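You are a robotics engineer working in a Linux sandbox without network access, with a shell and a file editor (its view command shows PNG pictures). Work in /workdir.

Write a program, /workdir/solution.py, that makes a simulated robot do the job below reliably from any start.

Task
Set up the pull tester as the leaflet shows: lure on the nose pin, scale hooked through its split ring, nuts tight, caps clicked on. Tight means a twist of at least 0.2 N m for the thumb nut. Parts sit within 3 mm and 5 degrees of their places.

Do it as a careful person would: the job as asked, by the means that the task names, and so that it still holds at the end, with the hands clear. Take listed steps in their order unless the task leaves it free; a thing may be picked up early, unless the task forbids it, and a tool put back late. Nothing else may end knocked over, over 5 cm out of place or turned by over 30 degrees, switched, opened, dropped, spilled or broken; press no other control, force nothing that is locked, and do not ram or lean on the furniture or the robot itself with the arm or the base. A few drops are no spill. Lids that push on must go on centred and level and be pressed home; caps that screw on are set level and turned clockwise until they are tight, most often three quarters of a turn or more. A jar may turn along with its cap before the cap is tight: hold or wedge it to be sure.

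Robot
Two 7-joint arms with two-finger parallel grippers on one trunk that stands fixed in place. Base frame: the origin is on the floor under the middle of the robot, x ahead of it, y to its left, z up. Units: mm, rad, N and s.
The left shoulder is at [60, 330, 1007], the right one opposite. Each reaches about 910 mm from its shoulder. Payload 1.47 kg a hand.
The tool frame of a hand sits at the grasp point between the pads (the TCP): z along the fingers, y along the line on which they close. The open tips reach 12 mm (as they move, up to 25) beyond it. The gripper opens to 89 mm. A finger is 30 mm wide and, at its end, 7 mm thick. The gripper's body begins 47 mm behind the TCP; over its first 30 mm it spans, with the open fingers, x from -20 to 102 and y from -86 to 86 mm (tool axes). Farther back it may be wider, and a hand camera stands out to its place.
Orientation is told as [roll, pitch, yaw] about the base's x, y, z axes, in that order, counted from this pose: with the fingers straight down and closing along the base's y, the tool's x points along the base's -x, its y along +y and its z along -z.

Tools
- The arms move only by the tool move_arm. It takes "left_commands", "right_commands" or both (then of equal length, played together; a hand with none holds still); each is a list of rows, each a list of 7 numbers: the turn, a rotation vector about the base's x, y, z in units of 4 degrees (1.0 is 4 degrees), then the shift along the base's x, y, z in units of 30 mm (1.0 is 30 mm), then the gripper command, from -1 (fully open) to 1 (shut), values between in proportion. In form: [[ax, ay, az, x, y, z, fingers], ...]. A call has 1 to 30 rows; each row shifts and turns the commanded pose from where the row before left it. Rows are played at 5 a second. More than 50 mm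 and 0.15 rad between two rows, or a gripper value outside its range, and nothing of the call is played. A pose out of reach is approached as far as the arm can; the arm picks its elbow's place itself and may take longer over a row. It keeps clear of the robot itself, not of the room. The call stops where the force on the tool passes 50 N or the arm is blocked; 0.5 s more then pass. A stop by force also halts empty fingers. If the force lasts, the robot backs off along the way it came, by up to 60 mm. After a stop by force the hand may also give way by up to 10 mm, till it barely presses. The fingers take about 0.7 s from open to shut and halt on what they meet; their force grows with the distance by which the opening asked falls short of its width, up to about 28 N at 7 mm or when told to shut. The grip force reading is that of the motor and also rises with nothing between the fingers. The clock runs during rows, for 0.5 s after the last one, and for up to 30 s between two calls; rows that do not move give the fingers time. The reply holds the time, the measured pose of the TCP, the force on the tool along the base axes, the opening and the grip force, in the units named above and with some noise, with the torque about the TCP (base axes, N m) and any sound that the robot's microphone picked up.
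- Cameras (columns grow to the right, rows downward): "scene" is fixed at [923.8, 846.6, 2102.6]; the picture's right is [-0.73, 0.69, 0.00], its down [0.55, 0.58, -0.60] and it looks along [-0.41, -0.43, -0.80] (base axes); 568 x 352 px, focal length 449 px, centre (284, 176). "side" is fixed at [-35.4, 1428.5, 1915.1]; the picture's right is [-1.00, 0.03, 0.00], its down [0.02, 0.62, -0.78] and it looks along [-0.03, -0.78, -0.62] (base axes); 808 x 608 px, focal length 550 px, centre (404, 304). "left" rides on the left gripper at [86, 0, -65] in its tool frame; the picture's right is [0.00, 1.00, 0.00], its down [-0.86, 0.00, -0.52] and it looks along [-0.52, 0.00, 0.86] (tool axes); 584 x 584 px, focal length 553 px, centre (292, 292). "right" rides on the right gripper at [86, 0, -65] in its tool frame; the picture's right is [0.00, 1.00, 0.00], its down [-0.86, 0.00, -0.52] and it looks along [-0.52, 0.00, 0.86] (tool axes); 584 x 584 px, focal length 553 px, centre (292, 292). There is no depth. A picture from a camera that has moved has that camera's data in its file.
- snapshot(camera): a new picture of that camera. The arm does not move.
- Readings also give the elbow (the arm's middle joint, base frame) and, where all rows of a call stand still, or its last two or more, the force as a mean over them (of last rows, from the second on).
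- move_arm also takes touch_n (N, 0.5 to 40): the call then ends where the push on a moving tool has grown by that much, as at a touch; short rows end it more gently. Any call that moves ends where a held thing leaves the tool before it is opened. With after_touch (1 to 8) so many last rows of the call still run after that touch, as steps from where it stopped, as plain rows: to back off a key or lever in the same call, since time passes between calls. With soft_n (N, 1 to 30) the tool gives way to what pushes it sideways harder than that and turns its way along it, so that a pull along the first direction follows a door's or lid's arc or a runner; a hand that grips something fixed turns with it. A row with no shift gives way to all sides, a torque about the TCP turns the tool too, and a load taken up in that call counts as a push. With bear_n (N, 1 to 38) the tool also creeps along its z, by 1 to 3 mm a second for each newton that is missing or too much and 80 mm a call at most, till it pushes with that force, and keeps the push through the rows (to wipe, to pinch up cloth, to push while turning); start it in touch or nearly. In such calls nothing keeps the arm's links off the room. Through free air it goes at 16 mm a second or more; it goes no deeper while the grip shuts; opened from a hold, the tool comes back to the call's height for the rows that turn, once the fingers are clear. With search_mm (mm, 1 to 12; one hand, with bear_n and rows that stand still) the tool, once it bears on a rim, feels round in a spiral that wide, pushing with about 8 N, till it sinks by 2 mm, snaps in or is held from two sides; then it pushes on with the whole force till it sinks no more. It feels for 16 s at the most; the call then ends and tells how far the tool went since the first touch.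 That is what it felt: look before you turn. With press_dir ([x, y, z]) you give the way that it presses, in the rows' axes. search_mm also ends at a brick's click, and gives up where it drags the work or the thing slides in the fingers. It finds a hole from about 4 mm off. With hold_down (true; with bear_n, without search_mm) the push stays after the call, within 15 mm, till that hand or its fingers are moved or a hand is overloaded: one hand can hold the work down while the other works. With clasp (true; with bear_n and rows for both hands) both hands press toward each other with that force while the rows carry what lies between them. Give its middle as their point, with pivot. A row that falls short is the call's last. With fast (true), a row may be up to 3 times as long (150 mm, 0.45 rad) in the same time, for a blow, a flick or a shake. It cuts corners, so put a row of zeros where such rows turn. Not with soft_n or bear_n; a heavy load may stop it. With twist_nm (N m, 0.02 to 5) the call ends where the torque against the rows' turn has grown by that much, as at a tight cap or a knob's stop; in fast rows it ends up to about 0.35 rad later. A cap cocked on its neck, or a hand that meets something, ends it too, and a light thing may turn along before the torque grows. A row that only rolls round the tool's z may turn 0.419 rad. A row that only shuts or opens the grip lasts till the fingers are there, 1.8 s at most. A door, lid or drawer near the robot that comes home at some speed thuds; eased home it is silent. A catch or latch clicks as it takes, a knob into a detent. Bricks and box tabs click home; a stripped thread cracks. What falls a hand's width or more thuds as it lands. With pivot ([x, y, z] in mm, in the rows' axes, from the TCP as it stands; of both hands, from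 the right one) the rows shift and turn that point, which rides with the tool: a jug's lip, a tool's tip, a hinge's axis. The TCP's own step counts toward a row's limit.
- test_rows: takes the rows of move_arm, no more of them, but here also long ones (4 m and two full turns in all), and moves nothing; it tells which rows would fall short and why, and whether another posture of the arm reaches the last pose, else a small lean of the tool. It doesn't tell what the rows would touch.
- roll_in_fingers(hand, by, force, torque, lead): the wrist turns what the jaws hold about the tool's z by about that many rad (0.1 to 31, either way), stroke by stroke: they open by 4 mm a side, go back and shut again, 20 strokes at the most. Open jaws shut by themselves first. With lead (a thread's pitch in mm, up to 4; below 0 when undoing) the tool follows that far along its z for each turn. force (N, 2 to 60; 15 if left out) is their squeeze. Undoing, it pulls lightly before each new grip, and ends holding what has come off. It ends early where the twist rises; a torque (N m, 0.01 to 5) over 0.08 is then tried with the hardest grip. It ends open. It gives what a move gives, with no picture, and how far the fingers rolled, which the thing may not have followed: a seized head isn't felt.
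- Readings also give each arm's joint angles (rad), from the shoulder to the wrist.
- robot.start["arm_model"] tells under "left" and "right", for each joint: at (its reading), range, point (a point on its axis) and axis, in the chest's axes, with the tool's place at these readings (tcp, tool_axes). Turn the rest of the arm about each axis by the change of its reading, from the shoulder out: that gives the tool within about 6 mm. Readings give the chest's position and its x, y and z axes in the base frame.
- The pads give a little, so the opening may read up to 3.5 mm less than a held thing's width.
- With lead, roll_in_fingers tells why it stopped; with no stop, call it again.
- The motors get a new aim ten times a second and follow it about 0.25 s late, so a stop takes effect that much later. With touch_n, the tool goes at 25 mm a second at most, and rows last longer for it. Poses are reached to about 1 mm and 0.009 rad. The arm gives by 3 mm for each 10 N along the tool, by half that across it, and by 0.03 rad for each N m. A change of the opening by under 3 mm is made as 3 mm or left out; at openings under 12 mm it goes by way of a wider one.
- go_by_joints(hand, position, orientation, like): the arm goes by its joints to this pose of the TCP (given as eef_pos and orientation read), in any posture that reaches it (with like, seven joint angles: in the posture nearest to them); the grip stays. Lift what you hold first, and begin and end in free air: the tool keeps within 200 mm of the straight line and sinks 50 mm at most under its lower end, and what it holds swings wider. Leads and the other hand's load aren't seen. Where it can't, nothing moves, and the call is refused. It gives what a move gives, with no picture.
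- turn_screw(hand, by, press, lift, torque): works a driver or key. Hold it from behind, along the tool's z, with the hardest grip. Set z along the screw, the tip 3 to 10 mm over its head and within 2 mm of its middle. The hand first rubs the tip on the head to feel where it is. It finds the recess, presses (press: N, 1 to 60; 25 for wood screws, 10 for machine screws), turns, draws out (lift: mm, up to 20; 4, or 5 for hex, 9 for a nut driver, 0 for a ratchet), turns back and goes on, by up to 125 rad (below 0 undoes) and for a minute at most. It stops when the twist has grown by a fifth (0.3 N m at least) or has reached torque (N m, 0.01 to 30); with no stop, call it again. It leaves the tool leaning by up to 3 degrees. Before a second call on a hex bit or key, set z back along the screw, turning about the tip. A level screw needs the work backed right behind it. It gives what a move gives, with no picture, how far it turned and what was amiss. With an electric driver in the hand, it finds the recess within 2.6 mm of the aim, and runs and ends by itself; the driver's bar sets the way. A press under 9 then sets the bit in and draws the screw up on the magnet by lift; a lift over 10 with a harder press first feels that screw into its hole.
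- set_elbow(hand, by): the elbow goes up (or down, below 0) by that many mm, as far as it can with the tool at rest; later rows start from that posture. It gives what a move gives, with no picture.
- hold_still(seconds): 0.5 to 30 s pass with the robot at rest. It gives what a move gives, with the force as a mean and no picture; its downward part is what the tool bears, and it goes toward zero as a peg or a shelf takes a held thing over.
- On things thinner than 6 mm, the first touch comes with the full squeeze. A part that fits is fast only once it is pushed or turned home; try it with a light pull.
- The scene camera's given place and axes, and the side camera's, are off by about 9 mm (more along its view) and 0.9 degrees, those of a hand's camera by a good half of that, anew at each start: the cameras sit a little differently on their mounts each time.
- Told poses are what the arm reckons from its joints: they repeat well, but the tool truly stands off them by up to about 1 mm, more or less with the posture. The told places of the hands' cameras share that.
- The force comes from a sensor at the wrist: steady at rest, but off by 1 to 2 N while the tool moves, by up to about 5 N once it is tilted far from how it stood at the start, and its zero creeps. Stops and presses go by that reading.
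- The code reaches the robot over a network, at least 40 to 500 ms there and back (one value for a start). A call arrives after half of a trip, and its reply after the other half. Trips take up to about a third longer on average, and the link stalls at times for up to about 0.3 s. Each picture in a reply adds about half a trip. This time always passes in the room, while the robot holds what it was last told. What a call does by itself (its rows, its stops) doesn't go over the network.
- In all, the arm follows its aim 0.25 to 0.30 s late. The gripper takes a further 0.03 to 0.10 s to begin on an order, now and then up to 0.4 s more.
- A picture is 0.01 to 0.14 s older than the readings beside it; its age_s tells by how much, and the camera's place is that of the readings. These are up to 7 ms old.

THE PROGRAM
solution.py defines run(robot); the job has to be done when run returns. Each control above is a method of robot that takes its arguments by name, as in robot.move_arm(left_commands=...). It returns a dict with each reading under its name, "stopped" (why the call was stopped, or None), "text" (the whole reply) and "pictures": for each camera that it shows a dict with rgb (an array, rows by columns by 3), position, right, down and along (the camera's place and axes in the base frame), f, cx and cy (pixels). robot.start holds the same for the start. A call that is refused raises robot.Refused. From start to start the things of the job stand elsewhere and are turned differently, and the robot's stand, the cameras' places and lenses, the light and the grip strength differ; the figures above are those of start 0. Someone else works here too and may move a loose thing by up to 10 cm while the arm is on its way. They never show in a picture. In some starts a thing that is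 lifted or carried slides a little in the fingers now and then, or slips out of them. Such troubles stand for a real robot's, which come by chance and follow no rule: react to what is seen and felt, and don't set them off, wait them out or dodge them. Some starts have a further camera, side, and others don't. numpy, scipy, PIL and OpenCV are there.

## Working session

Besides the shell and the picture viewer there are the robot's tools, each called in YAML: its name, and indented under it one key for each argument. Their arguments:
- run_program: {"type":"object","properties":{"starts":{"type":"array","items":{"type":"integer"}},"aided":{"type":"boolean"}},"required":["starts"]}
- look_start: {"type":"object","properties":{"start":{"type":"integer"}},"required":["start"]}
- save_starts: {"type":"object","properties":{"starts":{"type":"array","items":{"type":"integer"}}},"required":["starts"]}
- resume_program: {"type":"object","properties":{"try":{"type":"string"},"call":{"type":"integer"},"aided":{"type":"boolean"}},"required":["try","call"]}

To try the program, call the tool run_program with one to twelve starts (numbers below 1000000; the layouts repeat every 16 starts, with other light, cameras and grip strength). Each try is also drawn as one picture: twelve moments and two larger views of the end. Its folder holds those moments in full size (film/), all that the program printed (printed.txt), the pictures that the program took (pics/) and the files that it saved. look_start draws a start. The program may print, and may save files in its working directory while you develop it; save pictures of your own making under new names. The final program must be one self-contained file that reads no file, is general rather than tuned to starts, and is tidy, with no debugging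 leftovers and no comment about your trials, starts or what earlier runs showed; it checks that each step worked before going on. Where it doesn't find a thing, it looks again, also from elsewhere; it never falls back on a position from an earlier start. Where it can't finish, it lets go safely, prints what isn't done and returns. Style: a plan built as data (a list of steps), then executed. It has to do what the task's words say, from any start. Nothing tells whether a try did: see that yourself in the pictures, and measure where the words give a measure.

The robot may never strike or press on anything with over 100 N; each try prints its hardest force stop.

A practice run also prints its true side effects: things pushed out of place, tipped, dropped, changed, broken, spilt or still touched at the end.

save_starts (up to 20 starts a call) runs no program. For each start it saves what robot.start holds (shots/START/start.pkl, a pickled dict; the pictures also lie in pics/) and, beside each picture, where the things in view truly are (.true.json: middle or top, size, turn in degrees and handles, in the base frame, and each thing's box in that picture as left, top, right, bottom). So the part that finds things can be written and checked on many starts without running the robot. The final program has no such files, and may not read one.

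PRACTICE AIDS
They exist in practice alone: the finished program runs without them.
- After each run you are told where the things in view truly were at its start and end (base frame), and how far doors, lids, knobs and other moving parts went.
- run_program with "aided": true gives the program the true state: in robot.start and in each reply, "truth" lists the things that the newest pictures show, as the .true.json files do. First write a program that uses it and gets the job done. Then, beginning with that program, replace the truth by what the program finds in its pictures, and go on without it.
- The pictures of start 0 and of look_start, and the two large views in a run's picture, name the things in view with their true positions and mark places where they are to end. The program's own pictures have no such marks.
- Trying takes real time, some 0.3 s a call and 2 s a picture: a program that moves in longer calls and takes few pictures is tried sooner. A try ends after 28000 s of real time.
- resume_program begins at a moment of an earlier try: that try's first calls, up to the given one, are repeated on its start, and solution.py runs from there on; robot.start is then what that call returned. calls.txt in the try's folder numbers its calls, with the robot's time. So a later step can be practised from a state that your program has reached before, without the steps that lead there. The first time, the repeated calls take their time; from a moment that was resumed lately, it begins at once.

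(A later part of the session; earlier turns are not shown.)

```bash
cd /workdir; ls -la . src dev data data/sv | head -120; wc -l src/*.py; cat src/a_geom.py
```

```text
.:
total 56
drwxr-xr-x 10 agent agent  4096 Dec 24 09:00 .
drwxr-xr-x 22 root  root   4096 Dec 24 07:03 ..
drwx------  3 agent agent  4096 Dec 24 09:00 .config
drwxr-xr-x  3 agent agent  4096 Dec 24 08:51 data
drwxr-xr-x  2 agent agent  4096 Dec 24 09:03 dev
drwxr-xr-x  2 agent agent  4096 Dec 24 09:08 pics
drwxr-xr-x 22 agent agent  4096 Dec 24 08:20 runs
drwxr-xr-x 18 agent agent  4096 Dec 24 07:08 shots
-rw-r--r--  1 agent agent 11187 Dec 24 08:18 solution.py
drwxr-xr-x  2 agent agent  4096 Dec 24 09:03 src
drwxr-xr-x  3 agent agent  4096 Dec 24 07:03 start0
-rw-r--r--  1 agent agent   566 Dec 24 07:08 tab.py

data:
total 116484
drwxr-xr-x  3 agent agent     4096 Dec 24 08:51 .
drwxr-xr-x 10 agent agent     4096 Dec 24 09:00 ..
-rw-r--r--  1 agent agent  2944031 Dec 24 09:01 col.pkl
-rw-r--r--  1 agent agent     6272 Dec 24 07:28 g1.pkl
-rw-r--r--  1 agent agent     9223 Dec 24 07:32 g3.pkl
-rw-r--r--  1 agent agent     9033 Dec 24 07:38 g4.pkl
-rw-r--r--  1 agent agent    10677 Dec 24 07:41 g7.pkl
-rw-r--r--  1 agent agent 59674265 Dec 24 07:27 geo5.pkl
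-rw-r--r--  1 agent agent 15436285 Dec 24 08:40 mech5.pkl
-rw-r--r--  1 agent agent 41162808 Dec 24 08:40 mech8.pkl
drwxr-xr-x  2 agent agent     4096 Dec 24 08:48 sv

data/sv:
total 200276
drwxr-xr-x 2 agent agent     4096 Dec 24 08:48 .
drwxr-xr-x 3 agent agent     4096 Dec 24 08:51 ..
-rw-r--r-- 1 agent agent      727 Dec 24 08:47 0.cal
-rw-r--r-- 1 agent agent 24259065 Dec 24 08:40 0.pkl
-rw-r--r-- 1 agent agent      727 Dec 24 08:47 1.cal
-rw-r--r-- 1 agent agent 19118630 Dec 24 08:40 1.pkl
-rw-r--r-- 1 agent agent      727 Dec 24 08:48 10.cal
-rw-r--r-- 1 agent agent 23235030 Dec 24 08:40 10.pkl
-rw-r--r-- 1 agent agent      727 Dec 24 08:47 2.cal
-rw-r--r-- 1 agent agent 23240243 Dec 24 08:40 2.pkl
-rw-r--r-- 1 agent agent      727 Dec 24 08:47 3.cal
-rw-r--r-- 1 agent agent 24269332 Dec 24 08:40 3.pkl
-rw-r--r-- 1 agent agent      727 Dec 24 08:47 4.cal
-rw-r--r-- 1 agent agent 22210677 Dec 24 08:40 4.pkl
-rw-r--r-- 1 agent agent      727 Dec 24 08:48 6.cal
-rw-r--r-- 1 agent agent 24264899 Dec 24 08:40 6.pkl
-rw-r--r-- 1 agent agent      727 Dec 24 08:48 7.cal
-rw-r--r-- 1 agent agent 21180483 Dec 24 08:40 7.pkl
-rw-r--r-- 1 agent agent      727 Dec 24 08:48 9.cal
-rw-r--r-- 1 agent agent 23239936 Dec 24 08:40 9.pkl

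dev:
total 156
drwxr-xr-x  2 agent agent  4096 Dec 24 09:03 .
drwxr-xr-x 10 agent agent  4096 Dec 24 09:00 ..
-rw-r--r--  1 agent agent  5046 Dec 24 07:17 base.py
-rw-r--r--  1 agent agent   216 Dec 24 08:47 build.py
-rw-r--r--  1 agent agent  7649 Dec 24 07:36 fit0.py
-rw-r--r--  1 agent agent  1459 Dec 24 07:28 g1.py
-rw-r--r--  1 agent agent   476 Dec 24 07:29 g2.py
-rw-r--r--  1 agent agent  3949 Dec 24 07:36 g3.py
-rw-r--r--  1 agent agent  1066 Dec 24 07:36 g4.py
-rw-r--r--  1 agent agent   810 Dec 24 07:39 g5.py
-rw-r--r--  1 agent agent   417 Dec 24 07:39 g6.py
-rw-r--r--  1 agent agent  2037 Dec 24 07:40 g7.py
-rw-r--r--  1 agent agent  1145 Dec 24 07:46 gr.py
-rw-r--r--  1 agent agent   564 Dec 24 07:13 k0.py
-rw-r--r--  1 agent agent   690 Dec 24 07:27 meas.py
-rw-r--r--  1 agent agent   824 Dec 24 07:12 mont.py
-rw-r--r--  1 agent agent  2061 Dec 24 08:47 off.py
-rw-r--r--  1 agent agent  2185 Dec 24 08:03 p1.py
-rw-r--r--  1 agent agent  6141 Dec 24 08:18 p2.py
-rw-r--r--  1 agent agent 43659 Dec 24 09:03 sol.py
-rw-r--r--  1 agent agent   647 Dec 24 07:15 t1.py
-rw-r--r--  1 agent agent  1076 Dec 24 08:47 t2.py
-rw-r--r--  1 agent agent  1971 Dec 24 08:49 t3.py
-rw-r--r--  1 agent agent  2596 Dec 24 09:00 t4.py
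-rw-r--r--  1 agent agent   979 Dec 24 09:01 t5.py
-rw-r--r--  1 agent agent  2217 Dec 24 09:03 t6.py

src:
total 60
drwxr-xr-x  2 agent agent  4096 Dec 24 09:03 .
drwxr-xr-x 10 agent agent  4096 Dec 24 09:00 ..
-rw-r--r--  1 agent agent 12198 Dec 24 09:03 a_geom.py
-rw-r--r--  1 agent agent  1210 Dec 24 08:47 b2_hand.py
-rw-r--r--  1 agent agent  7684 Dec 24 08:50 b_parts.py
-rw-r--r--  1 agent agent  8623 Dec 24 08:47 c_vision.py
-rw-r--r--  1 agent agent 13944 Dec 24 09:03 d_search.py
  267 src/a_geom.py
   32 src/b2_hand.py
  165 src/b_parts.py
  160 src/c_vision.py
  244 src/d_search.py
  868 total
import functools
import itertools
import math

import cv2
import numpy as np
from scipy.spatial import ConvexHull
from scipy.spatial.transform import Rotation

# ---------------------------------------------------------------------------
# Poses: 4 x 4 matrices, mm and rad
# ---------------------------------------------------------------------------

EX, EY, EZ = np.eye(3)
PI = math.pi


def unit(v):
    v = np.asarray(v, float)
    return v / np.maximum(np.linalg.norm(v, axis=-1, keepdims=True), 1e-12)


def norm(v):
    return np.linalg.norm(v, axis=-1)


def rot(vector):
    return Rotation.from_rotvec(np.asarray(vector, float)).as_matrix()


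def rotvec(R):
    return Rotation.from_matrix(R).as_rotvec()


def pose(p=(0, 0, 0), R=np.eye(3)):
    p, R = np.asarray(p, float), np.asarray(R, float)
    T = np.zeros(np.broadcast_shapes(p.shape[:-1], R.shape[:-2]) + (4, 4))
    T[..., :3, :3], T[..., :3, 3], T[..., 3, 3] = R, p, 1
    return T


def inv(T):
    Rt = np.swapaxes(T[..., :3, :3], -1, -2)
    return pose(-(Rt @ T[..., :3, 3:])[..., 0], Rt)


def apply(T, points):
    points = np.asarray(points, float)
    if points.ndim == 1:
        return T[..., :3, :3] @ points + T[..., :3, 3]
    return points @ np.swapaxes(T[..., :3, :3], -1, -2) + T[..., None, :3, 3]


def shifted(T, d):
    return pose(d) @ T


def turned(T, vector, about):
    """T turned by a rotation vector about a point, both in the base frame."""
    R = rot(vector)
    return pose(about - (R @ np.asarray(about, float)[..., None])[..., 0], R) @ T


def stepped(T, step):
    """T moved by six numbers in its own axes: a shift, then a rotation vector."""
    step = np.asarray(step, float)
    return T @ pose(step[..., :3], rot(step[..., 3:]))


def offset(A, B):
    """The six numbers with which stepped() takes A to B."""
    D = inv(A) @ B
    return np.concatenate([D[..., :3, 3], rotvec(D[..., :3, :3])], -1)


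def swing(a, b):
    """The shortest rotation vector that takes direction a to direction b."""
    axis = np.cross(a, b)
    if norm(axis) < 1e-9:
        axis = np.cross(a, EX if abs(a[0]) < 0.9 else EY)
    return unit(axis) * math.acos(np.clip(unit(a) @ unit(b), -1, 1))


def thinned(points, cell):
    """One of the points for each cube of that size."""
    return points[np.unique(np.floor(points / cell), axis=0, return_index=True)[1]]


def wrap(angle):
    return (angle + PI) % (2 * PI) - PI


# ---------------------------------------------------------------------------
# Shapes: convex solids, with the edges and the surface that a camera sees
# ---------------------------------------------------------------------------

class Shape:
    """A rigid body, built up by box(), lathe(), wire() and hole()."""

    def __init__(self, step=2.0):
        self.step = step
        self.solids = []      # corners, planes
        self.creases = []     # point, tangent, both faces' normals, weight
        self.rounds = []      # centre, two half axes, axis, taper, weight
        self.patches = []     # (point, normal, area), colour
        self.holes = []

    def spread(self, length, least=1, step=None):
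        n = max(least, int(length / (step or self.step) + 0.61))
        return (np.arange(n) + 0.5) / n

    def solid(self, corners):
        planes = ConvexHull(corners).equations
        planes = planes[np.unique(planes.round(3) + 0.0, axis=0, return_index=True)[1]]
        self.solids.append((np.array(corners, float), planes))

    def box(self, xs, ys, zs, colour, weight=1.0, bevel=0.0):
        low, high = np.sort(np.array([xs, ys, zs], float), axis=1).T
        size, mid, axes = high - low, (high + low) / 2, np.eye(3)
        self.solid(list(itertools.product(*zip(low, high))))
        for i in range(3):
            j, k = (i + 1) % 3, (i + 2) % 3
            for a, b in itertools.product((-1, 1), repeat=2):
                line = mid + axes[j] * a * (size[j] / 2 - bevel) + axes[k] * b * (size[k] / 2 - bevel)
                for t in self.spread(size[i] - 2 - 2 * bevel) - 0.5:
                    p = line + axes[i] * t * (size[i] - 2 - 2 * bevel)
                    if bevel:
                        self.rounds.append([*p, *axes[j] * bevel, *axes[k] * bevel, *axes[i], 0, weight])
                    else:
                        self.creases.append([*p, *axes[i], *axes[j] * a, *axes[k] * b, weight])
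            us, vs = (self.spread(size[m], 1, 2 * self.step) - 0.5 for m in (j, k))
            for a, u, v in itertools.product((-1, 1), us, vs):
                p = mid + size * (axes[i] * a / 2 + axes[j] * u + axes[k] * v)
                self.patches.append(([*p, *axes[i] * a, size[j] * size[k] / len(us) / len(vs)], colour))
        return self

    def lathe(self, centre, profile, colour, axes=np.eye(3), weight=1.0, rims=(0, -1)):
        """A convex body of revolution; profile lists (height, radius) upward along axes[2]."""
        profile, centre = np.array(profile, float), np.array(centre, float)
        u, v, w = np.array(axes, float)
        sides = np.arange(12) * PI / 6
        self.solid([centre + w * h + r * (u * math.cos(a) + v * math.sin(a))
                    for h, r in profile for a in sides])
        closed = np.vstack([[profile[0, 0], 0], profile, [profile[-1, 0], 0]])
        slopes = np.diff(closed, axis=0)

        def normal(i, a):
            return unit(slopes[i, 0] * (u / (u @ u) * math.cos(a) + v / (v @ v) * math.sin(a))
                        - slopes[i, 1] * w)

        for i, (dh, dr) in enumerate(slopes):
            length = math.hypot(dh, dr)
            if dh > abs(dr) / 2:
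                for h, r in closed[i] + self.spread(length)[:, None] * slopes[i]:
                    self.rounds.append([*centre + w * h, *u * r, *v * r, *w, dr / dh / r, weight])
            ts = self.spread(length, 1, 1.5 * self.step)
            for h, r in closed[i] + ts[:, None] * slopes[i]:
                turns = 2 * PI * self.spread(2 * PI * r, 4, 2 * self.step)
                for a in turns:
                    p = centre + w * h + r * (u * math.cos(a) + v * math.sin(a))
                    area = length / len(ts) * PI * r * (norm(u) + norm(v)) / len(turns)
                    self.patches.append(([*p, *normal(i, a), area], colour))
        for i in np.array(rims, int) % len(profile):
            h, r = profile[i]
            for a in 2 * PI * self.spread(2 * PI * r, 10):
                p = centre + w * h + r * (u * math.cos(a) + v * math.sin(a))
                self.creases.append([*p, *unit(v * math.cos(a) - u * math.sin(a)),
                                     *normal(i, a), *normal(i + 1, a), weight])
        return self

    def tent(self, depth, width, height, colour):
        """A folded sheet standing along y; only the foot of its -x face is drawn in detail."""
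        self.solid([(x, y, z) for y in (-width, width) for x, z in ((-depth, 0), (0, height), (depth, 0))])
        up = unit([depth, 0, height])
        out, foot, slope = np.cross(up, EY), -depth * EX, math.hypot(depth, height)
        for y in (2 * self.spread(2 * width) - 1) * width:
            self.creases.append([*foot + y * EY + 2 * up, *EY, *out, *out, 1])
        for s in self.spread(slope) * slope:
            self.creases += [[*foot + y * EY + s * up, *up, *out, *out, 1] for y in (-width, width)]
            for y in (2 * self.spread(2 * width) - 1) * width:
                self.patches.append(([*foot + y * EY + s * up, *out, self.step ** 2], colour))
        return self

    def paint(self, where, colour):
        self.patches = [(patch, colour if where(patch) else old) for patch, old in self.patches]

    def wire(self, points, radius, weight=1.0):
        points = np.array(points, float)
            R = rot(swing(EZ, b - a)).T
            for t in self.spread(norm(b - a)):
                self.rounds.append([*a + t * (b - a), *R[0] * radius, *R[1] * radius, *R[2], 0, weight])
        return self

    def ring(self, centre, radius, thickness, weight=1.0):
        turns = np.linspace(0, 2 * PI, 25)
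        return self.wire([np.add(centre, radius * np.array([math.cos(a), math.sin(a), 0]))
                          for a in turns], thickness / 2, weight)

    def hole(self, centre, radius, up=1, weight=1.5):
        self.holes.append((np.array(centre, float), radius))
        for a in 2 * PI * self.spread(2 * PI * radius, 14):
            out = np.array([math.cos(a), math.sin(a), 0])
            self.creases.append([*centre + radius * out, *np.cross(EZ, out), *EZ * up, *EZ * up, weight])
        return self

    def depth(self, points):
        """Each point's distance from each solid, below zero inside it."""
        return np.maximum.reduceat(points @ self.planes[:, :3].T + self.planes[:, 3], self.firsts, axis=-1)

    def done(self):
        """Drops what lies buried between the solids, and packs the rest into arrays."""
        self.planes = np.vstack([planes for _, planes in self.solids])
        self.firsts = np.cumsum([0] + [len(planes) for _, planes in self.solids[:-1]])

        def buried(points):
            return self.depth(points).min(-1) < 0

        creases = np.array(self.creases).reshape(-1, 13)
        p, one, two = creases[:, :3], creases[:, 6:9] * 0.1, creases[:, 9:12] * 0.1
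        a, b, outside = buried(p + one - two), buried(p - one + two), buried(p + one + two)
        creases[outside, 12] *= 0.1
        self.creases = creases[(norm(one - two) == 0) | ~((a & b) | ((a | b) & ~outside))]
        self.rounds = np.array(self.rounds).reshape(-1, 14)
        self.to_round = np.linalg.inv(self.rounds[:, 3:12].reshape(-1, 3, 3))
        patches = np.array([patch for patch, _ in self.patches])
        colours = np.array([colour for _, colour in self.patches], object)
        for centre, radius in self.holes:
            colours[norm(patches[:, :3] - centre) < radius * 0.8] = 'any'
        free = ~buried(patches[:, :3] + 0.6 * patches[:, 3:6])
        self.patches, self.colours = patches[free], colours[free]
        self.points = np.vstack([corners for corners, _ in self.solids] + [self.rounds[:, :3]])
        self.hull = self.points[ConvexHull(self.points).vertices]
        self.radius = norm(self.hull).max()
        self.cloud = np.vstack([self.points, self.creases[:, :3], self.patches[:, :3]])
        self.skin = np.vstack([thinned(self.hull, 5), thinned(self.cloud, 14)])
        return self

    def hides(self, eye, points):
        """Which points the shape hides from the eye, all in its own frame."""
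        rays = unit(eye - points)
        near = norm(np.cross(points, rays)) < self.radius
        hidden = np.zeros(len(points), bool)
        height = points[near] @ self.planes[:, :3].T + self.planes[:, 3] + 0.15
        rate = rays[near] @ self.planes[:, :3].T
        cross = -height / np.where(np.abs(rate) < 1e-9, 1e-9, rate)
        enter = np.maximum.reduceat(np.where(rate < -1e-9, cross, 0.5), self.firsts, axis=1)
        leave = np.minimum.reduceat(np.where(rate < -1e-9, 1e9, cross), self.firsts, axis=1)
        hidden[near] = ((leave > np.maximum(enter, 0.5)) & (enter < norm(eye - points[near])[:, None])).any(1)
        return hidden

    def edges(self, eye):
        """Points, tangents and weights of the edges that may show; eye in the shape's frame."""
        c, r = self.creases, self.rounds
        rays = unit(eye - c[:, :3])
        facing = np.stack([(c[:, 6:9] * rays).sum(1), (c[:, 9:12] * rays).sum(1)])
        shown = facing.max(0) > 0.08
        points, tangents, weights = [c[:, :3]], [c[:, 3:6]], [c[:, 12] * shown]
        local = np.einsum('ni,nij->nj', eye - r[:, :3], self.to_round)
        cosine = (1 + r[:, 12] * local[:, 2]) / np.hypot(local[:, 0], local[:, 1])
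        for side in (-1, 1):
            a = np.arctan2(local[:, 1], local[:, 0]) + side * np.arccos(np.clip(cosine, -1, 1))
            out = r[:, 3:6] * np.cos(a)[:, None] + r[:, 6:9] * np.sin(a)[:, None]
            points.append(r[:, :3] + out)
            tangents.append(unit(r[:, 9:12] + r[:, 12:13] * out))
            weights.append(r[:, 13] * (np.abs(cosine) < 0.97))
        return np.vstack(points), np.vstack(tangents), np.concatenate(weights)
```

```bash
cd /workdir; cat src/b_parts.py src/b2_hand.py
```

```text
# ---------------------------------------------------------------------------
# The things of the job. Each part is drawn the way round it sits on the bed.
# ---------------------------------------------------------------------------

SIDES = (-1, 1)
BOARD_THICKNESS, BED_THICKNESS = 10.0, 14.0
BED_ON_BOARD = (60, 23, BED_THICKNESS)
STUD_X, STUD_Y, STUD_TOP = 32, 107, 50
SOCKET_X, SOCKET_YS = -36, (59, -15)
PIVOT = (30, -130, 0)
PEG_X = -30


def board_shape():
    s = Shape(4).box((-120, 120), (-350, 350), (-BOARD_THICKNESS, 0), 'grey', 0.15)
    for y in (-225.2, -295.2):
        s.box((65.5, 104.5), (y - 5.8, y + 5.8), (0, 11), 'wood', 0.15)
    for i in SIDES:
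        s.box((-75 + 3.3 * i, -75 + 10.5 * i), (-150, -100), (0, 11.5), 'wood', 0.15)
    return s.done()


def bed_shape():
    s = Shape().box((-50, 50), (-180, 180), (-BED_THICKNESS, 0), 'blue', 0.2, bevel=1.5)
    for i in SIDES:
        s.lathe((STUD_X * i, STUD_Y, 0), [(0, 2.7), (28, 2.7)], 'steel', rims=())
        s.lathe((STUD_X * i, STUD_Y, 0), [(28, 2.9), (STUD_TOP - 1, 2.9), (STUD_TOP, 2.1)], 'steel', rims=(-1,))
        for y in SOCKET_YS:
            s.box((SOCKET_X - 12, SOCKET_X + 12), (y + 9.3 * i, y + 12 * i), (0, 12.6), 'steel')
            s.box((SOCKET_X + 9.3 * i, SOCKET_X + 12 * i), (y - 9.3, y + 9.3), (0, 12.6), 'steel')
    for y in (-10, -94):
        s.box((-20.1, 20.1), (y - 7, y + 7), (0, 18.2), 'white')
        for i in SIDES:
            s.box((16 * i, 20.1 * i), (y - 7, y + 7), (18.2, 24.5), 'white')
    s.lathe((0, 162.5, 0), [(0, 4.7), (16, 4.7)], 'steel').lathe((0, 162.5, 0), [(16, 1.2), (28.5, 1.2)], 'steel')
    s.lathe(PIVOT, [(0, 3.85), (21.3, 3.85)], 'steel').lathe((-37.7, -116.2, 0), [(0, 2.4), (10, 2.4)], 'steel')
    return s.done()


def leaflet_shape():
    return Shape(7).tent(96.5, 210, 265, 'paper').done()


def cradle_shape():
    s = Shape().box((-44, 44), (-28, 28), (0, 12), 'white')
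    for i in SIDES:
        s.hole((STUD_X * i, 0, 12), 3.3).hole((STUD_X * i, 0, 0), 3.3, up=-1)
        for j in SIDES:
            s.box((16 * i, 19 * i), (16 * j, 28 * j), (12, 17), 'white')
    return s.done()


def lure_shape():
    profile = [(-47, 2.6), (-38, 5.0), (-26, 7.6), (-12, 10.8), (2, 12.8), (16, 13.8), (26, 13.4), (36, 11.9),
               (44, 9.9), (50, 6.2), (53, 2.8), (54.5, 0.5)]
    s = Shape().lathe((0, 0, 0), profile, 'belly', axes=[0.66 * EZ, EX, EY], rims=())
    s.paint(lambda p: p[0] > -1, 'back')
    return s.ring((0, 58.5, 0), 4.15, 1.05).ring((0, -56.25, 0), 5.8, 1.2).done()


def bridge_shape():
    s = Shape().box((-43, 43), (-10.9, 10.9), (18.3, 26.2), 'orange')
    for i in SIDES:
        s.box((21.2 * i, 43 * i), (-10.9, 10.9), (0, 18.3), 'orange')
        s.hole((STUD_X * i, 0, 26.2), 3.4).hole((STUD_X * i, 0, 0), 3.4, up=-1)
    return s.done()


def nut_shape():
    s = Shape(1.5).lathe((0, 0, 0), [(0, 8), (3.8, 8)], 'brass', weight=0.5)
    s.lathe((0, 0, 0), [(3.8, 11.9), (4.8, 12.85), (13, 12.85), (14, 11.9)], 'brass')
    return s.hole((0, 0, 14), 3.4).hole((0, 0, 0), 3.4, up=-1).done()


def lever_shape():
    s = Shape().box((-84.8, 12), (-9.85, 9.85), (0, 11.8), 'steel')
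    s.box((-124.7, -84.8), (-10.8, 10.8), (0, 15.3), 'red', bevel=2.5)
    s.lathe((PEG_X, 0, 0), [(11.8, 7.45), (24, 7.45)], 'steel').lathe((PEG_X, 0, 0), [(24, 3.35), (42, 3.35)], 'steel')
    return s.hole((0, 0, 11.8), 4.47).done()


def cap_shape(colour):
    s = Shape(1.5).lathe((0, 0, 0), [(0, 9.5), (13.7, 9.5), (15.3, 5.2), (16, 1)], colour, rims=(0, 1))
    return s.hole((0, 0, 0), 4, up=-1).done()


def scale_shape():
    s = Shape().box((-14, 14), (-62, 62), (0, 16), 'brass')
    s.paint(lambda p: p[2] > 15.9, 'dial')
    s.ring((0, -80, 8), 8.45, 2.5).wire([(0, -62, 8), (0, -70.5, 8)], 1.25)
    return s.wire([(0, 62, 8.3), (0, 94, 8.3), (0, 97.4, 5), (0, 97.8, -4.4), (0, 97, -8.7)], 1, 1.5).done()


def post_shape():
    s = Shape(1.5).box((-7.9, 7.9), (-1.7, 7.9), (0, 60), 'black').box((-2.55, 2.55), (-7.9, -1.7), (0, 14), 'black')
    for i in SIDES:
        s.box((2.55 * i, 7.9 * i), (-7.9, -1.7), (0, 60), 'black')
    return s.done()


def guard_shape():
    return Shape().box((-1.85, 1.85), (-34.4, 34.4), (0, 62), 'amber').done()


class Kind:
    """What is known of a sort of part.

    rests: the directions that may point up where it lies;  spins: in how many turns about its z it is the same;
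    twins: the turns about `middle` after which it looks nearly the same;
    holds: closing axis, width, and middle and half size of the faces that the pads may take;
    rolls: (rest, lean) for a part that is let go leaning, and then tips the rest of the way."""

    def __init__(self, name, shape, middle, rests=(), holds=(), spins=1, twins=(), rolls=()):
        self.name, self.shape, self.middle = name, shape, np.array(middle, float)
        self.rests = [rot(swing(np.array(up, float), EZ)) for up in rests]
        self.spins = pose(R=rot(np.outer(np.arange(spins) * 2 * PI / spins, EZ)))
        self.twins = [turned(np.eye(4), turn, self.middle) for turn in twins]
        self.holds, self.rolls, self.round = holds, rolls, spins > 2


FLIPS = (PI * EX, PI * EY, PI * EZ)
ANY_WAY = (EZ, EX, -EZ)
QUARTERS = [rotvec(rot(i * PI / 2 * EZ) @ rot(j * PI * EX)) for j in range(2) for i in range(4)][1:]

BOARD = Kind('board', board_shape(), (0, 0, 0))
BED = Kind('bed', bed_shape(), (0, 0, 0))
LEAFLET = Kind('leaflet', leaflet_shape(), (-96, 0, 0))
CRADLE = Kind('cradle', cradle_shape(), (0, 0, 6), (EZ, -EZ, EX), [(EY, 56, (0, 0, 6), (15, 0, 6))],
              spins=2, twins=FLIPS[:1])
LURE = Kind('lure', lure_shape(), (0, 12, 0), (EZ, -EZ), [(EX, 27.6, (0, 13, 0), (0, 10, 3))], twins=FLIPS[1:2])
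BRIDGE = Kind('bridge', bridge_shape(), (0, 0, 14), (EZ, EY, EX, -EZ),
              [(EY, 21.8, (0, 0, 22.2), (20, 0, 4))]
              + [(EY, 21.8, (32 * i, 0, 16), (11, 0, 10)) for i in SIDES]
              + [(EZ, 26.2, (32 * i, 0, 13.1), (11, 11, 0)) for i in SIDES], spins=2, twins=FLIPS[:1])
NUT = Kind('thumb nut', nut_shape(), (0, 0, 8.9), ANY_WAY, [(EY, 25.5, (0, 0, 8.9), (1.5, 0, 4.5))],
           spins=24, twins=FLIPS[:1])
LEVER = Kind('lever', lever_shape(), (-45, 0, 7), (EZ, EY, -EY),
             [(EY, 19.7, (x, 0, 6), (15, 0, 6)) for x in (-5, -22, -45)] + [(EY, 21.6, (-103, 0, 8), (15, 0, 5))]
             + [(EZ, 11.8, (-61, 0, 5.9), (15, 10, 0))], rolls=[(0, 0.7 * i * EX) for i in SIDES])
PIVOT_CAP, PEG_CAP = (Kind(name, cap_shape(colour), (0, 0, 7.5), ANY_WAY, [(EY, 19, (0, 0, 7), (1, 0, 6.5))],
                           spins=24, twins=FLIPS[:1])
                      for name, colour in (('pivot cap', 'black'), ('peg cap', 'yellow')))
SCALE = Kind('scale', scale_shape(), (0, 0, 8), (EZ, EX, -EX, -EZ),
             [(EX, 28, (0, y, 8), (0, 15, 8)) for y in (-40, -12, 0, 12, 40)]
             + [(EZ, 16, (x, y, 8), (7, 15, 0)) for x in (-7, 7) for y in (-25, 0, 25)],
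             twins=FLIPS, rolls=[(0, 0.7 * i * EY) for i in SIDES])
POST = Kind('post', post_shape(), (0, 0, 30), (EZ, EX, -EX, EY, -EY, -EZ),
            [(EX, 15.8, (0, 0, z), (0, 8, 10)) for z in (14, 34, 50)]
            + [(EY, 15.8, (0, 0, z), (8, 0, 10)) for z in (14, 34, 50)], twins=QUARTERS)
GUARD = Kind('guard', guard_shape(), (0, 0, 31), (EZ, EX),
             [(EX, 3.7, (0, 0, 50), (0, 15, 12)), (EY, 68.8, (0, 0, 54), (1.8, 0, 8))], spins=2)


class Thing:
    """A body in the room. `home` is its pose on the bed once it has been fitted there."""

    def __init__(self, kind, T):
        self.kind, self.shape, self.T = kind, kind.shape, T
        self.home = None

    @property
    def middle(self):
        return apply(self.T, self.kind.middle)


# ---------------------------------------------------------------------------
# The hand and the arm's geometry
# ---------------------------------------------------------------------------

WIDEST = 89.0


def fingertip(opening):
    """How far the fingers end beyond the TCP; they swing on links 55 mm long."""
    return np.sqrt(55 ** 2 - (opening / 2 - 9) ** 2) - 30


def finger_boxes(closed, opened):
    """The room that the +y finger takes between two openings, as x, y and z ranges in the tool's frame."""
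    near, far = closed / 2, opened / 2
    tip = max(fingertip(closed), fingertip(opened))
    return np.array([[(-15, 15), (near, far + 6.3), (tip - 47, tip)],
                     [(-9, 9), (near + 6, far + 12.3), (tip - 50, tip - 11.5)],
                     [(-14, 14), (near + 2, far + 18), (-55, tip - 43)],
                     [(-8, 8), (near + 15, far + 30), (-80, tip - 52)],
                     [(-8, 8), (near + 30, far + 51), (-90, tip - 62)]])


@functools.cache
def finger_shape(opening):
    s = Shape(20)
    for xs, ys, zs in finger_boxes(opening - 0.8, opening + 1.5)[:4]:
        for i in SIDES:
            s.box(xs * 1.05, ys * i, zs + 0.8, 'black')
    return s.done()
```

```bash
cd /workdir; cat src/c_vision.py
```

```text
# ---------------------------------------------------------------------------
# Pictures, and fitting shapes to their edges
# ---------------------------------------------------------------------------

CAMERA = pose((86.3, 0, -65), np.stack([EY, -unit([0.8565, 0, 0.516]), unit([-0.516, 0, 0.8565])], 1))
TONES = np.uint8(255 * np.linspace(0, 1, 256) ** 0.65)
ROUGH = ((12, 4), (8, 2.5), (5, 1.5))       # passes of a fit: pixels searched, and pixels of scatter expected
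FINE = ((4, 1.2), (3, 0.8))


class Lens:
    """What the pictures have told of one hand: how its camera sits, how far the arm stands off its readings,
    and what colour the grey board has for it."""

    def __init__(self):
        self.mount, self.shift, self.grey = np.zeros(6), np.zeros(3), None


class View:
    """A hand camera's picture."""

    def __init__(self, picture, lens, bias, opening):
        left, _, right = np.linalg.svd(np.stack([picture[key] for key in ('right', 'down', 'along')], 1))
        self.told = pose(picture['position'] - bias, left @ right)
        self.lens, self.own, self.fingers = lens, np.zeros(6), finger_shape(round(opening))
        self.f, self.centre = picture['f'], np.array([picture['cx'], picture['cy']]) - 0.5
        rgb = np.ascontiguousarray(picture['rgb'], np.uint8)
        self.size = np.array(rgb.shape[1::-1])
        self.tones = cv2.GaussianBlur(TONES[rgb], (0, 0), 0.8)
        self.small = cv2.resize(rgb, None, fx=0.5, fy=0.5, interpolation=cv2.INTER_AREA)
        self.colours = None

    @property
    def T(self):
        return stepped(stepped(shifted(self.told, self.lens.shift), self.lens.mount), self.own)

    @property
    def tool(self):
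        return shifted(self.told, self.lens.shift) @ inv(CAMERA)

    def project(self, points):
        local = apply(inv(self.T), points)
        return local[..., :2] / np.maximum(local[..., 2:], 20) * self.f + self.centre

    def inside(self, pixels, margin=0):
        return ((pixels > margin) & (pixels < self.size - 1 - margin)).all(-1)

    def hidden(self, points, things):
        eye, hidden = self.T[:3, 3], np.zeros(len(points), bool)
        for shape, T in [(self.fingers, self.tool)] + [(thing.shape, thing.T) for thing in things]:
            back = inv(T)
            hidden |= shape.hides(apply(back, eye), apply(back, points))
        return hidden

    def cover(self, bodies, grow):
        """Where these (shape, pose) pairs lie in the small picture."""
        mask = np.zeros(self.small.shape[:2], np.uint8)
        for shape, T in bodies:
            for corners, _ in shape.solids:
                outline = np.clip(self.project(apply(T, corners)) / 2, -4000, 4000).astype(np.int32)
                cv2.fillConvexPoly(mask, cv2.convexHull(outline), 1)
        return cv2.dilate(mask, np.ones((2 * grow + 1,) * 2, np.uint8)) > 0


class Edges:
    """The steps in a picture's colour that lie near the edges of a thing."""

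    def __init__(self, view, thing, others, reach, lying=True):
        points, tangents, weights = thing.shape.edges(apply(inv(thing.T), view.T[:3, 3]))
        placed = apply(thing.T, points)
        if lying:
            weights = weights * np.where(placed[:, 2] < apply(thing.T, thing.shape.hull)[:, 2].min() + 1.2, 0.15, 1)
        keep = np.flatnonzero((weights > 0) & view.inside(view.project(placed), reach + 3))
        keep = keep[~view.hidden(placed[keep], [thing] + [other for other in others if other is not thing])]
        self.view, self.thing, self.points, self.weights = view, thing, points[keep], weights[keep]
        self.pixels = view.project(placed[keep])
        along = unit(view.project(apply(thing.T, points[keep] + 0.1 * tangents[keep])) - self.pixels)
        self.normals = along[:, ::-1] * [1, -1]
        self.places = self.strengths = np.zeros((0, 4))
        if len(keep):
            self.scan(along, reach)

    def scan(self, along, reach):
        steps = np.arange(-reach - 1, reach + 1.1, 0.5)
        lines = self.pixels[:, None] + self.normals[:, None] * steps[:, None]
        profile = sum(cv2.remap(self.view.tones, np.float32(lines + along[:, None] * aside), None,
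                                cv2.INTER_CUBIC).astype(np.float32) for aside in (-1.5, 0, 1.5)) / 3
        slope = norm(profile[:, 3:] - profile[:, :-3]) / 1.5
        peaks = slope[:, 1:-1] * ((slope[:, 1:-1] > slope[:, :-2]) & (slope[:, 1:-1] >= slope[:, 2:]))
        rows, best = np.arange(len(lines))[:, None], np.argsort(-peaks, 1)[:, :4]
        before, top, after = (slope[rows, best + i] for i in range(3))
        between = np.clip((before - after) / np.minimum(before - 2 * top + after, -1e-6), -1, 1)
        self.places = steps[best + 2] + 0.25 + 0.25 * between
        strengths = np.maximum(peaks[rows, best] - 1.5, 0)
        self.strengths = strengths / (strengths + 6)

    def misses(self, scatter):
        """For each point: by how many pixels the picture's edge lies off it, and how sure that edge is."""
        moved = self.view.project(apply(self.thing.T, self.points)) - self.pixels
        misses = self.places - (moved * self.normals).sum(1)[:, None]
        fits = self.strengths * np.exp(-0.5 * (misses / scatter) ** 2)
        total = fits.sum(1)
        return (fits * misses).sum(1) / (total + 1e-9), (fits * self.strengths).sum(1) / (total + 0.08)

    def slopes(self):
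        """The points, and the pixels by which each moves across its edge for a mm along the base's axes."""
        placed, T = apply(self.thing.T, self.points), self.view.T
        local = apply(inv(T), placed)
        inward = -(self.normals * local[:, :2]).sum(1) / local[:, 2]
        return placed, np.column_stack([self.normals, inward]) * (self.view.f / local[:, 2:]) @ T[:3, :3].T


def fit(views, spreads, others, passes, axes=np.eye(3), lying=True, cameras=False):
    """Moves things till their edges lie on those of the pictures.

    spreads tells for each thing how far it may be off: mm along and rad about `axes`.
    With `cameras`, the lenses and the place of each view are corrected too."""
    blocks = dict(spreads)
    moved = {thing: np.zeros(6) for thing in spreads}
    for view in views if cameras else ():
        blocks.update({view: [0.35] * 3 + [0.001] * 3, (view.lens, 'mount'): [7] * 3 + [0.015] * 3,
                       (view.lens, 'shift'): [0.8] * 3})
        moved.update({view: view.own, (view.lens, 'mount'): view.lens.mount, (view.lens, 'shift'): view.lens.shift})
    ends = np.cumsum([len(spread) for spread in blocks.values()])
    columns = {key: np.arange(end - len(blocks[key]), end) for key, end in zip(blocks, ends)}
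    spread = np.concatenate(list(blocks.values())).astype(float)
    for reach, scatter in passes:
        found = [Edges(view, thing, others, reach, lying) for view in views for thing in spreads]
        for _ in range(3):
            matrix = np.eye(len(spread))
            vector = -np.concatenate([moved[key] for key in blocks]) / spread
            for edges in found:
                view, thing = edges.view, edges.thing
                misses, sure = edges.misses(scatter)
                points, slopes = edges.slopes()
                rows = {thing: np.hstack([slopes @ axes, np.cross(points - thing.middle, slopes) @ axes])}
                if cameras:
                    R, eye = view.T[:3, :3], view.T[:3, 3]
                    rows[view] = rows[view.lens, 'mount'] = -np.hstack([slopes @ R, np.cross(points - eye, slopes) @ R])
                    rows[view.lens, 'shift'] = -slopes
                used = np.concatenate([columns[key] for key in rows])
                jacobian = np.hstack(list(rows.values())) * spread[used]
                weights = sure * edges.weights
                weights = weights / math.sqrt(1 + weights.sum() / 10) / max(0.6, scatter / 2) ** 2
                matrix[np.ix_(used, used)] += jacobian.T @ (jacobian * weights[:, None])
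                vector[used] += jacobian.T @ (weights * misses)
            change = np.linalg.solve(matrix, vector) * spread
            for key in blocks:
                moved[key] += change[columns[key]]
            for thing in spreads:
                step = change[columns[thing]]
                thing.T = shifted(turned(thing.T, axes @ step[3:], thing.middle), axes @ step[:3])


def support(views, thing, others, lying=True):
    """How much of the thing's edges the pictures bear out, and how much of them should show."""
    found = [Edges(view, thing, others, 3, lying) for view in views]
    return (sum(edges.misses(0.7)[1] @ edges.weights for edges in found), sum(edges.weights.sum() for edges in found))
```

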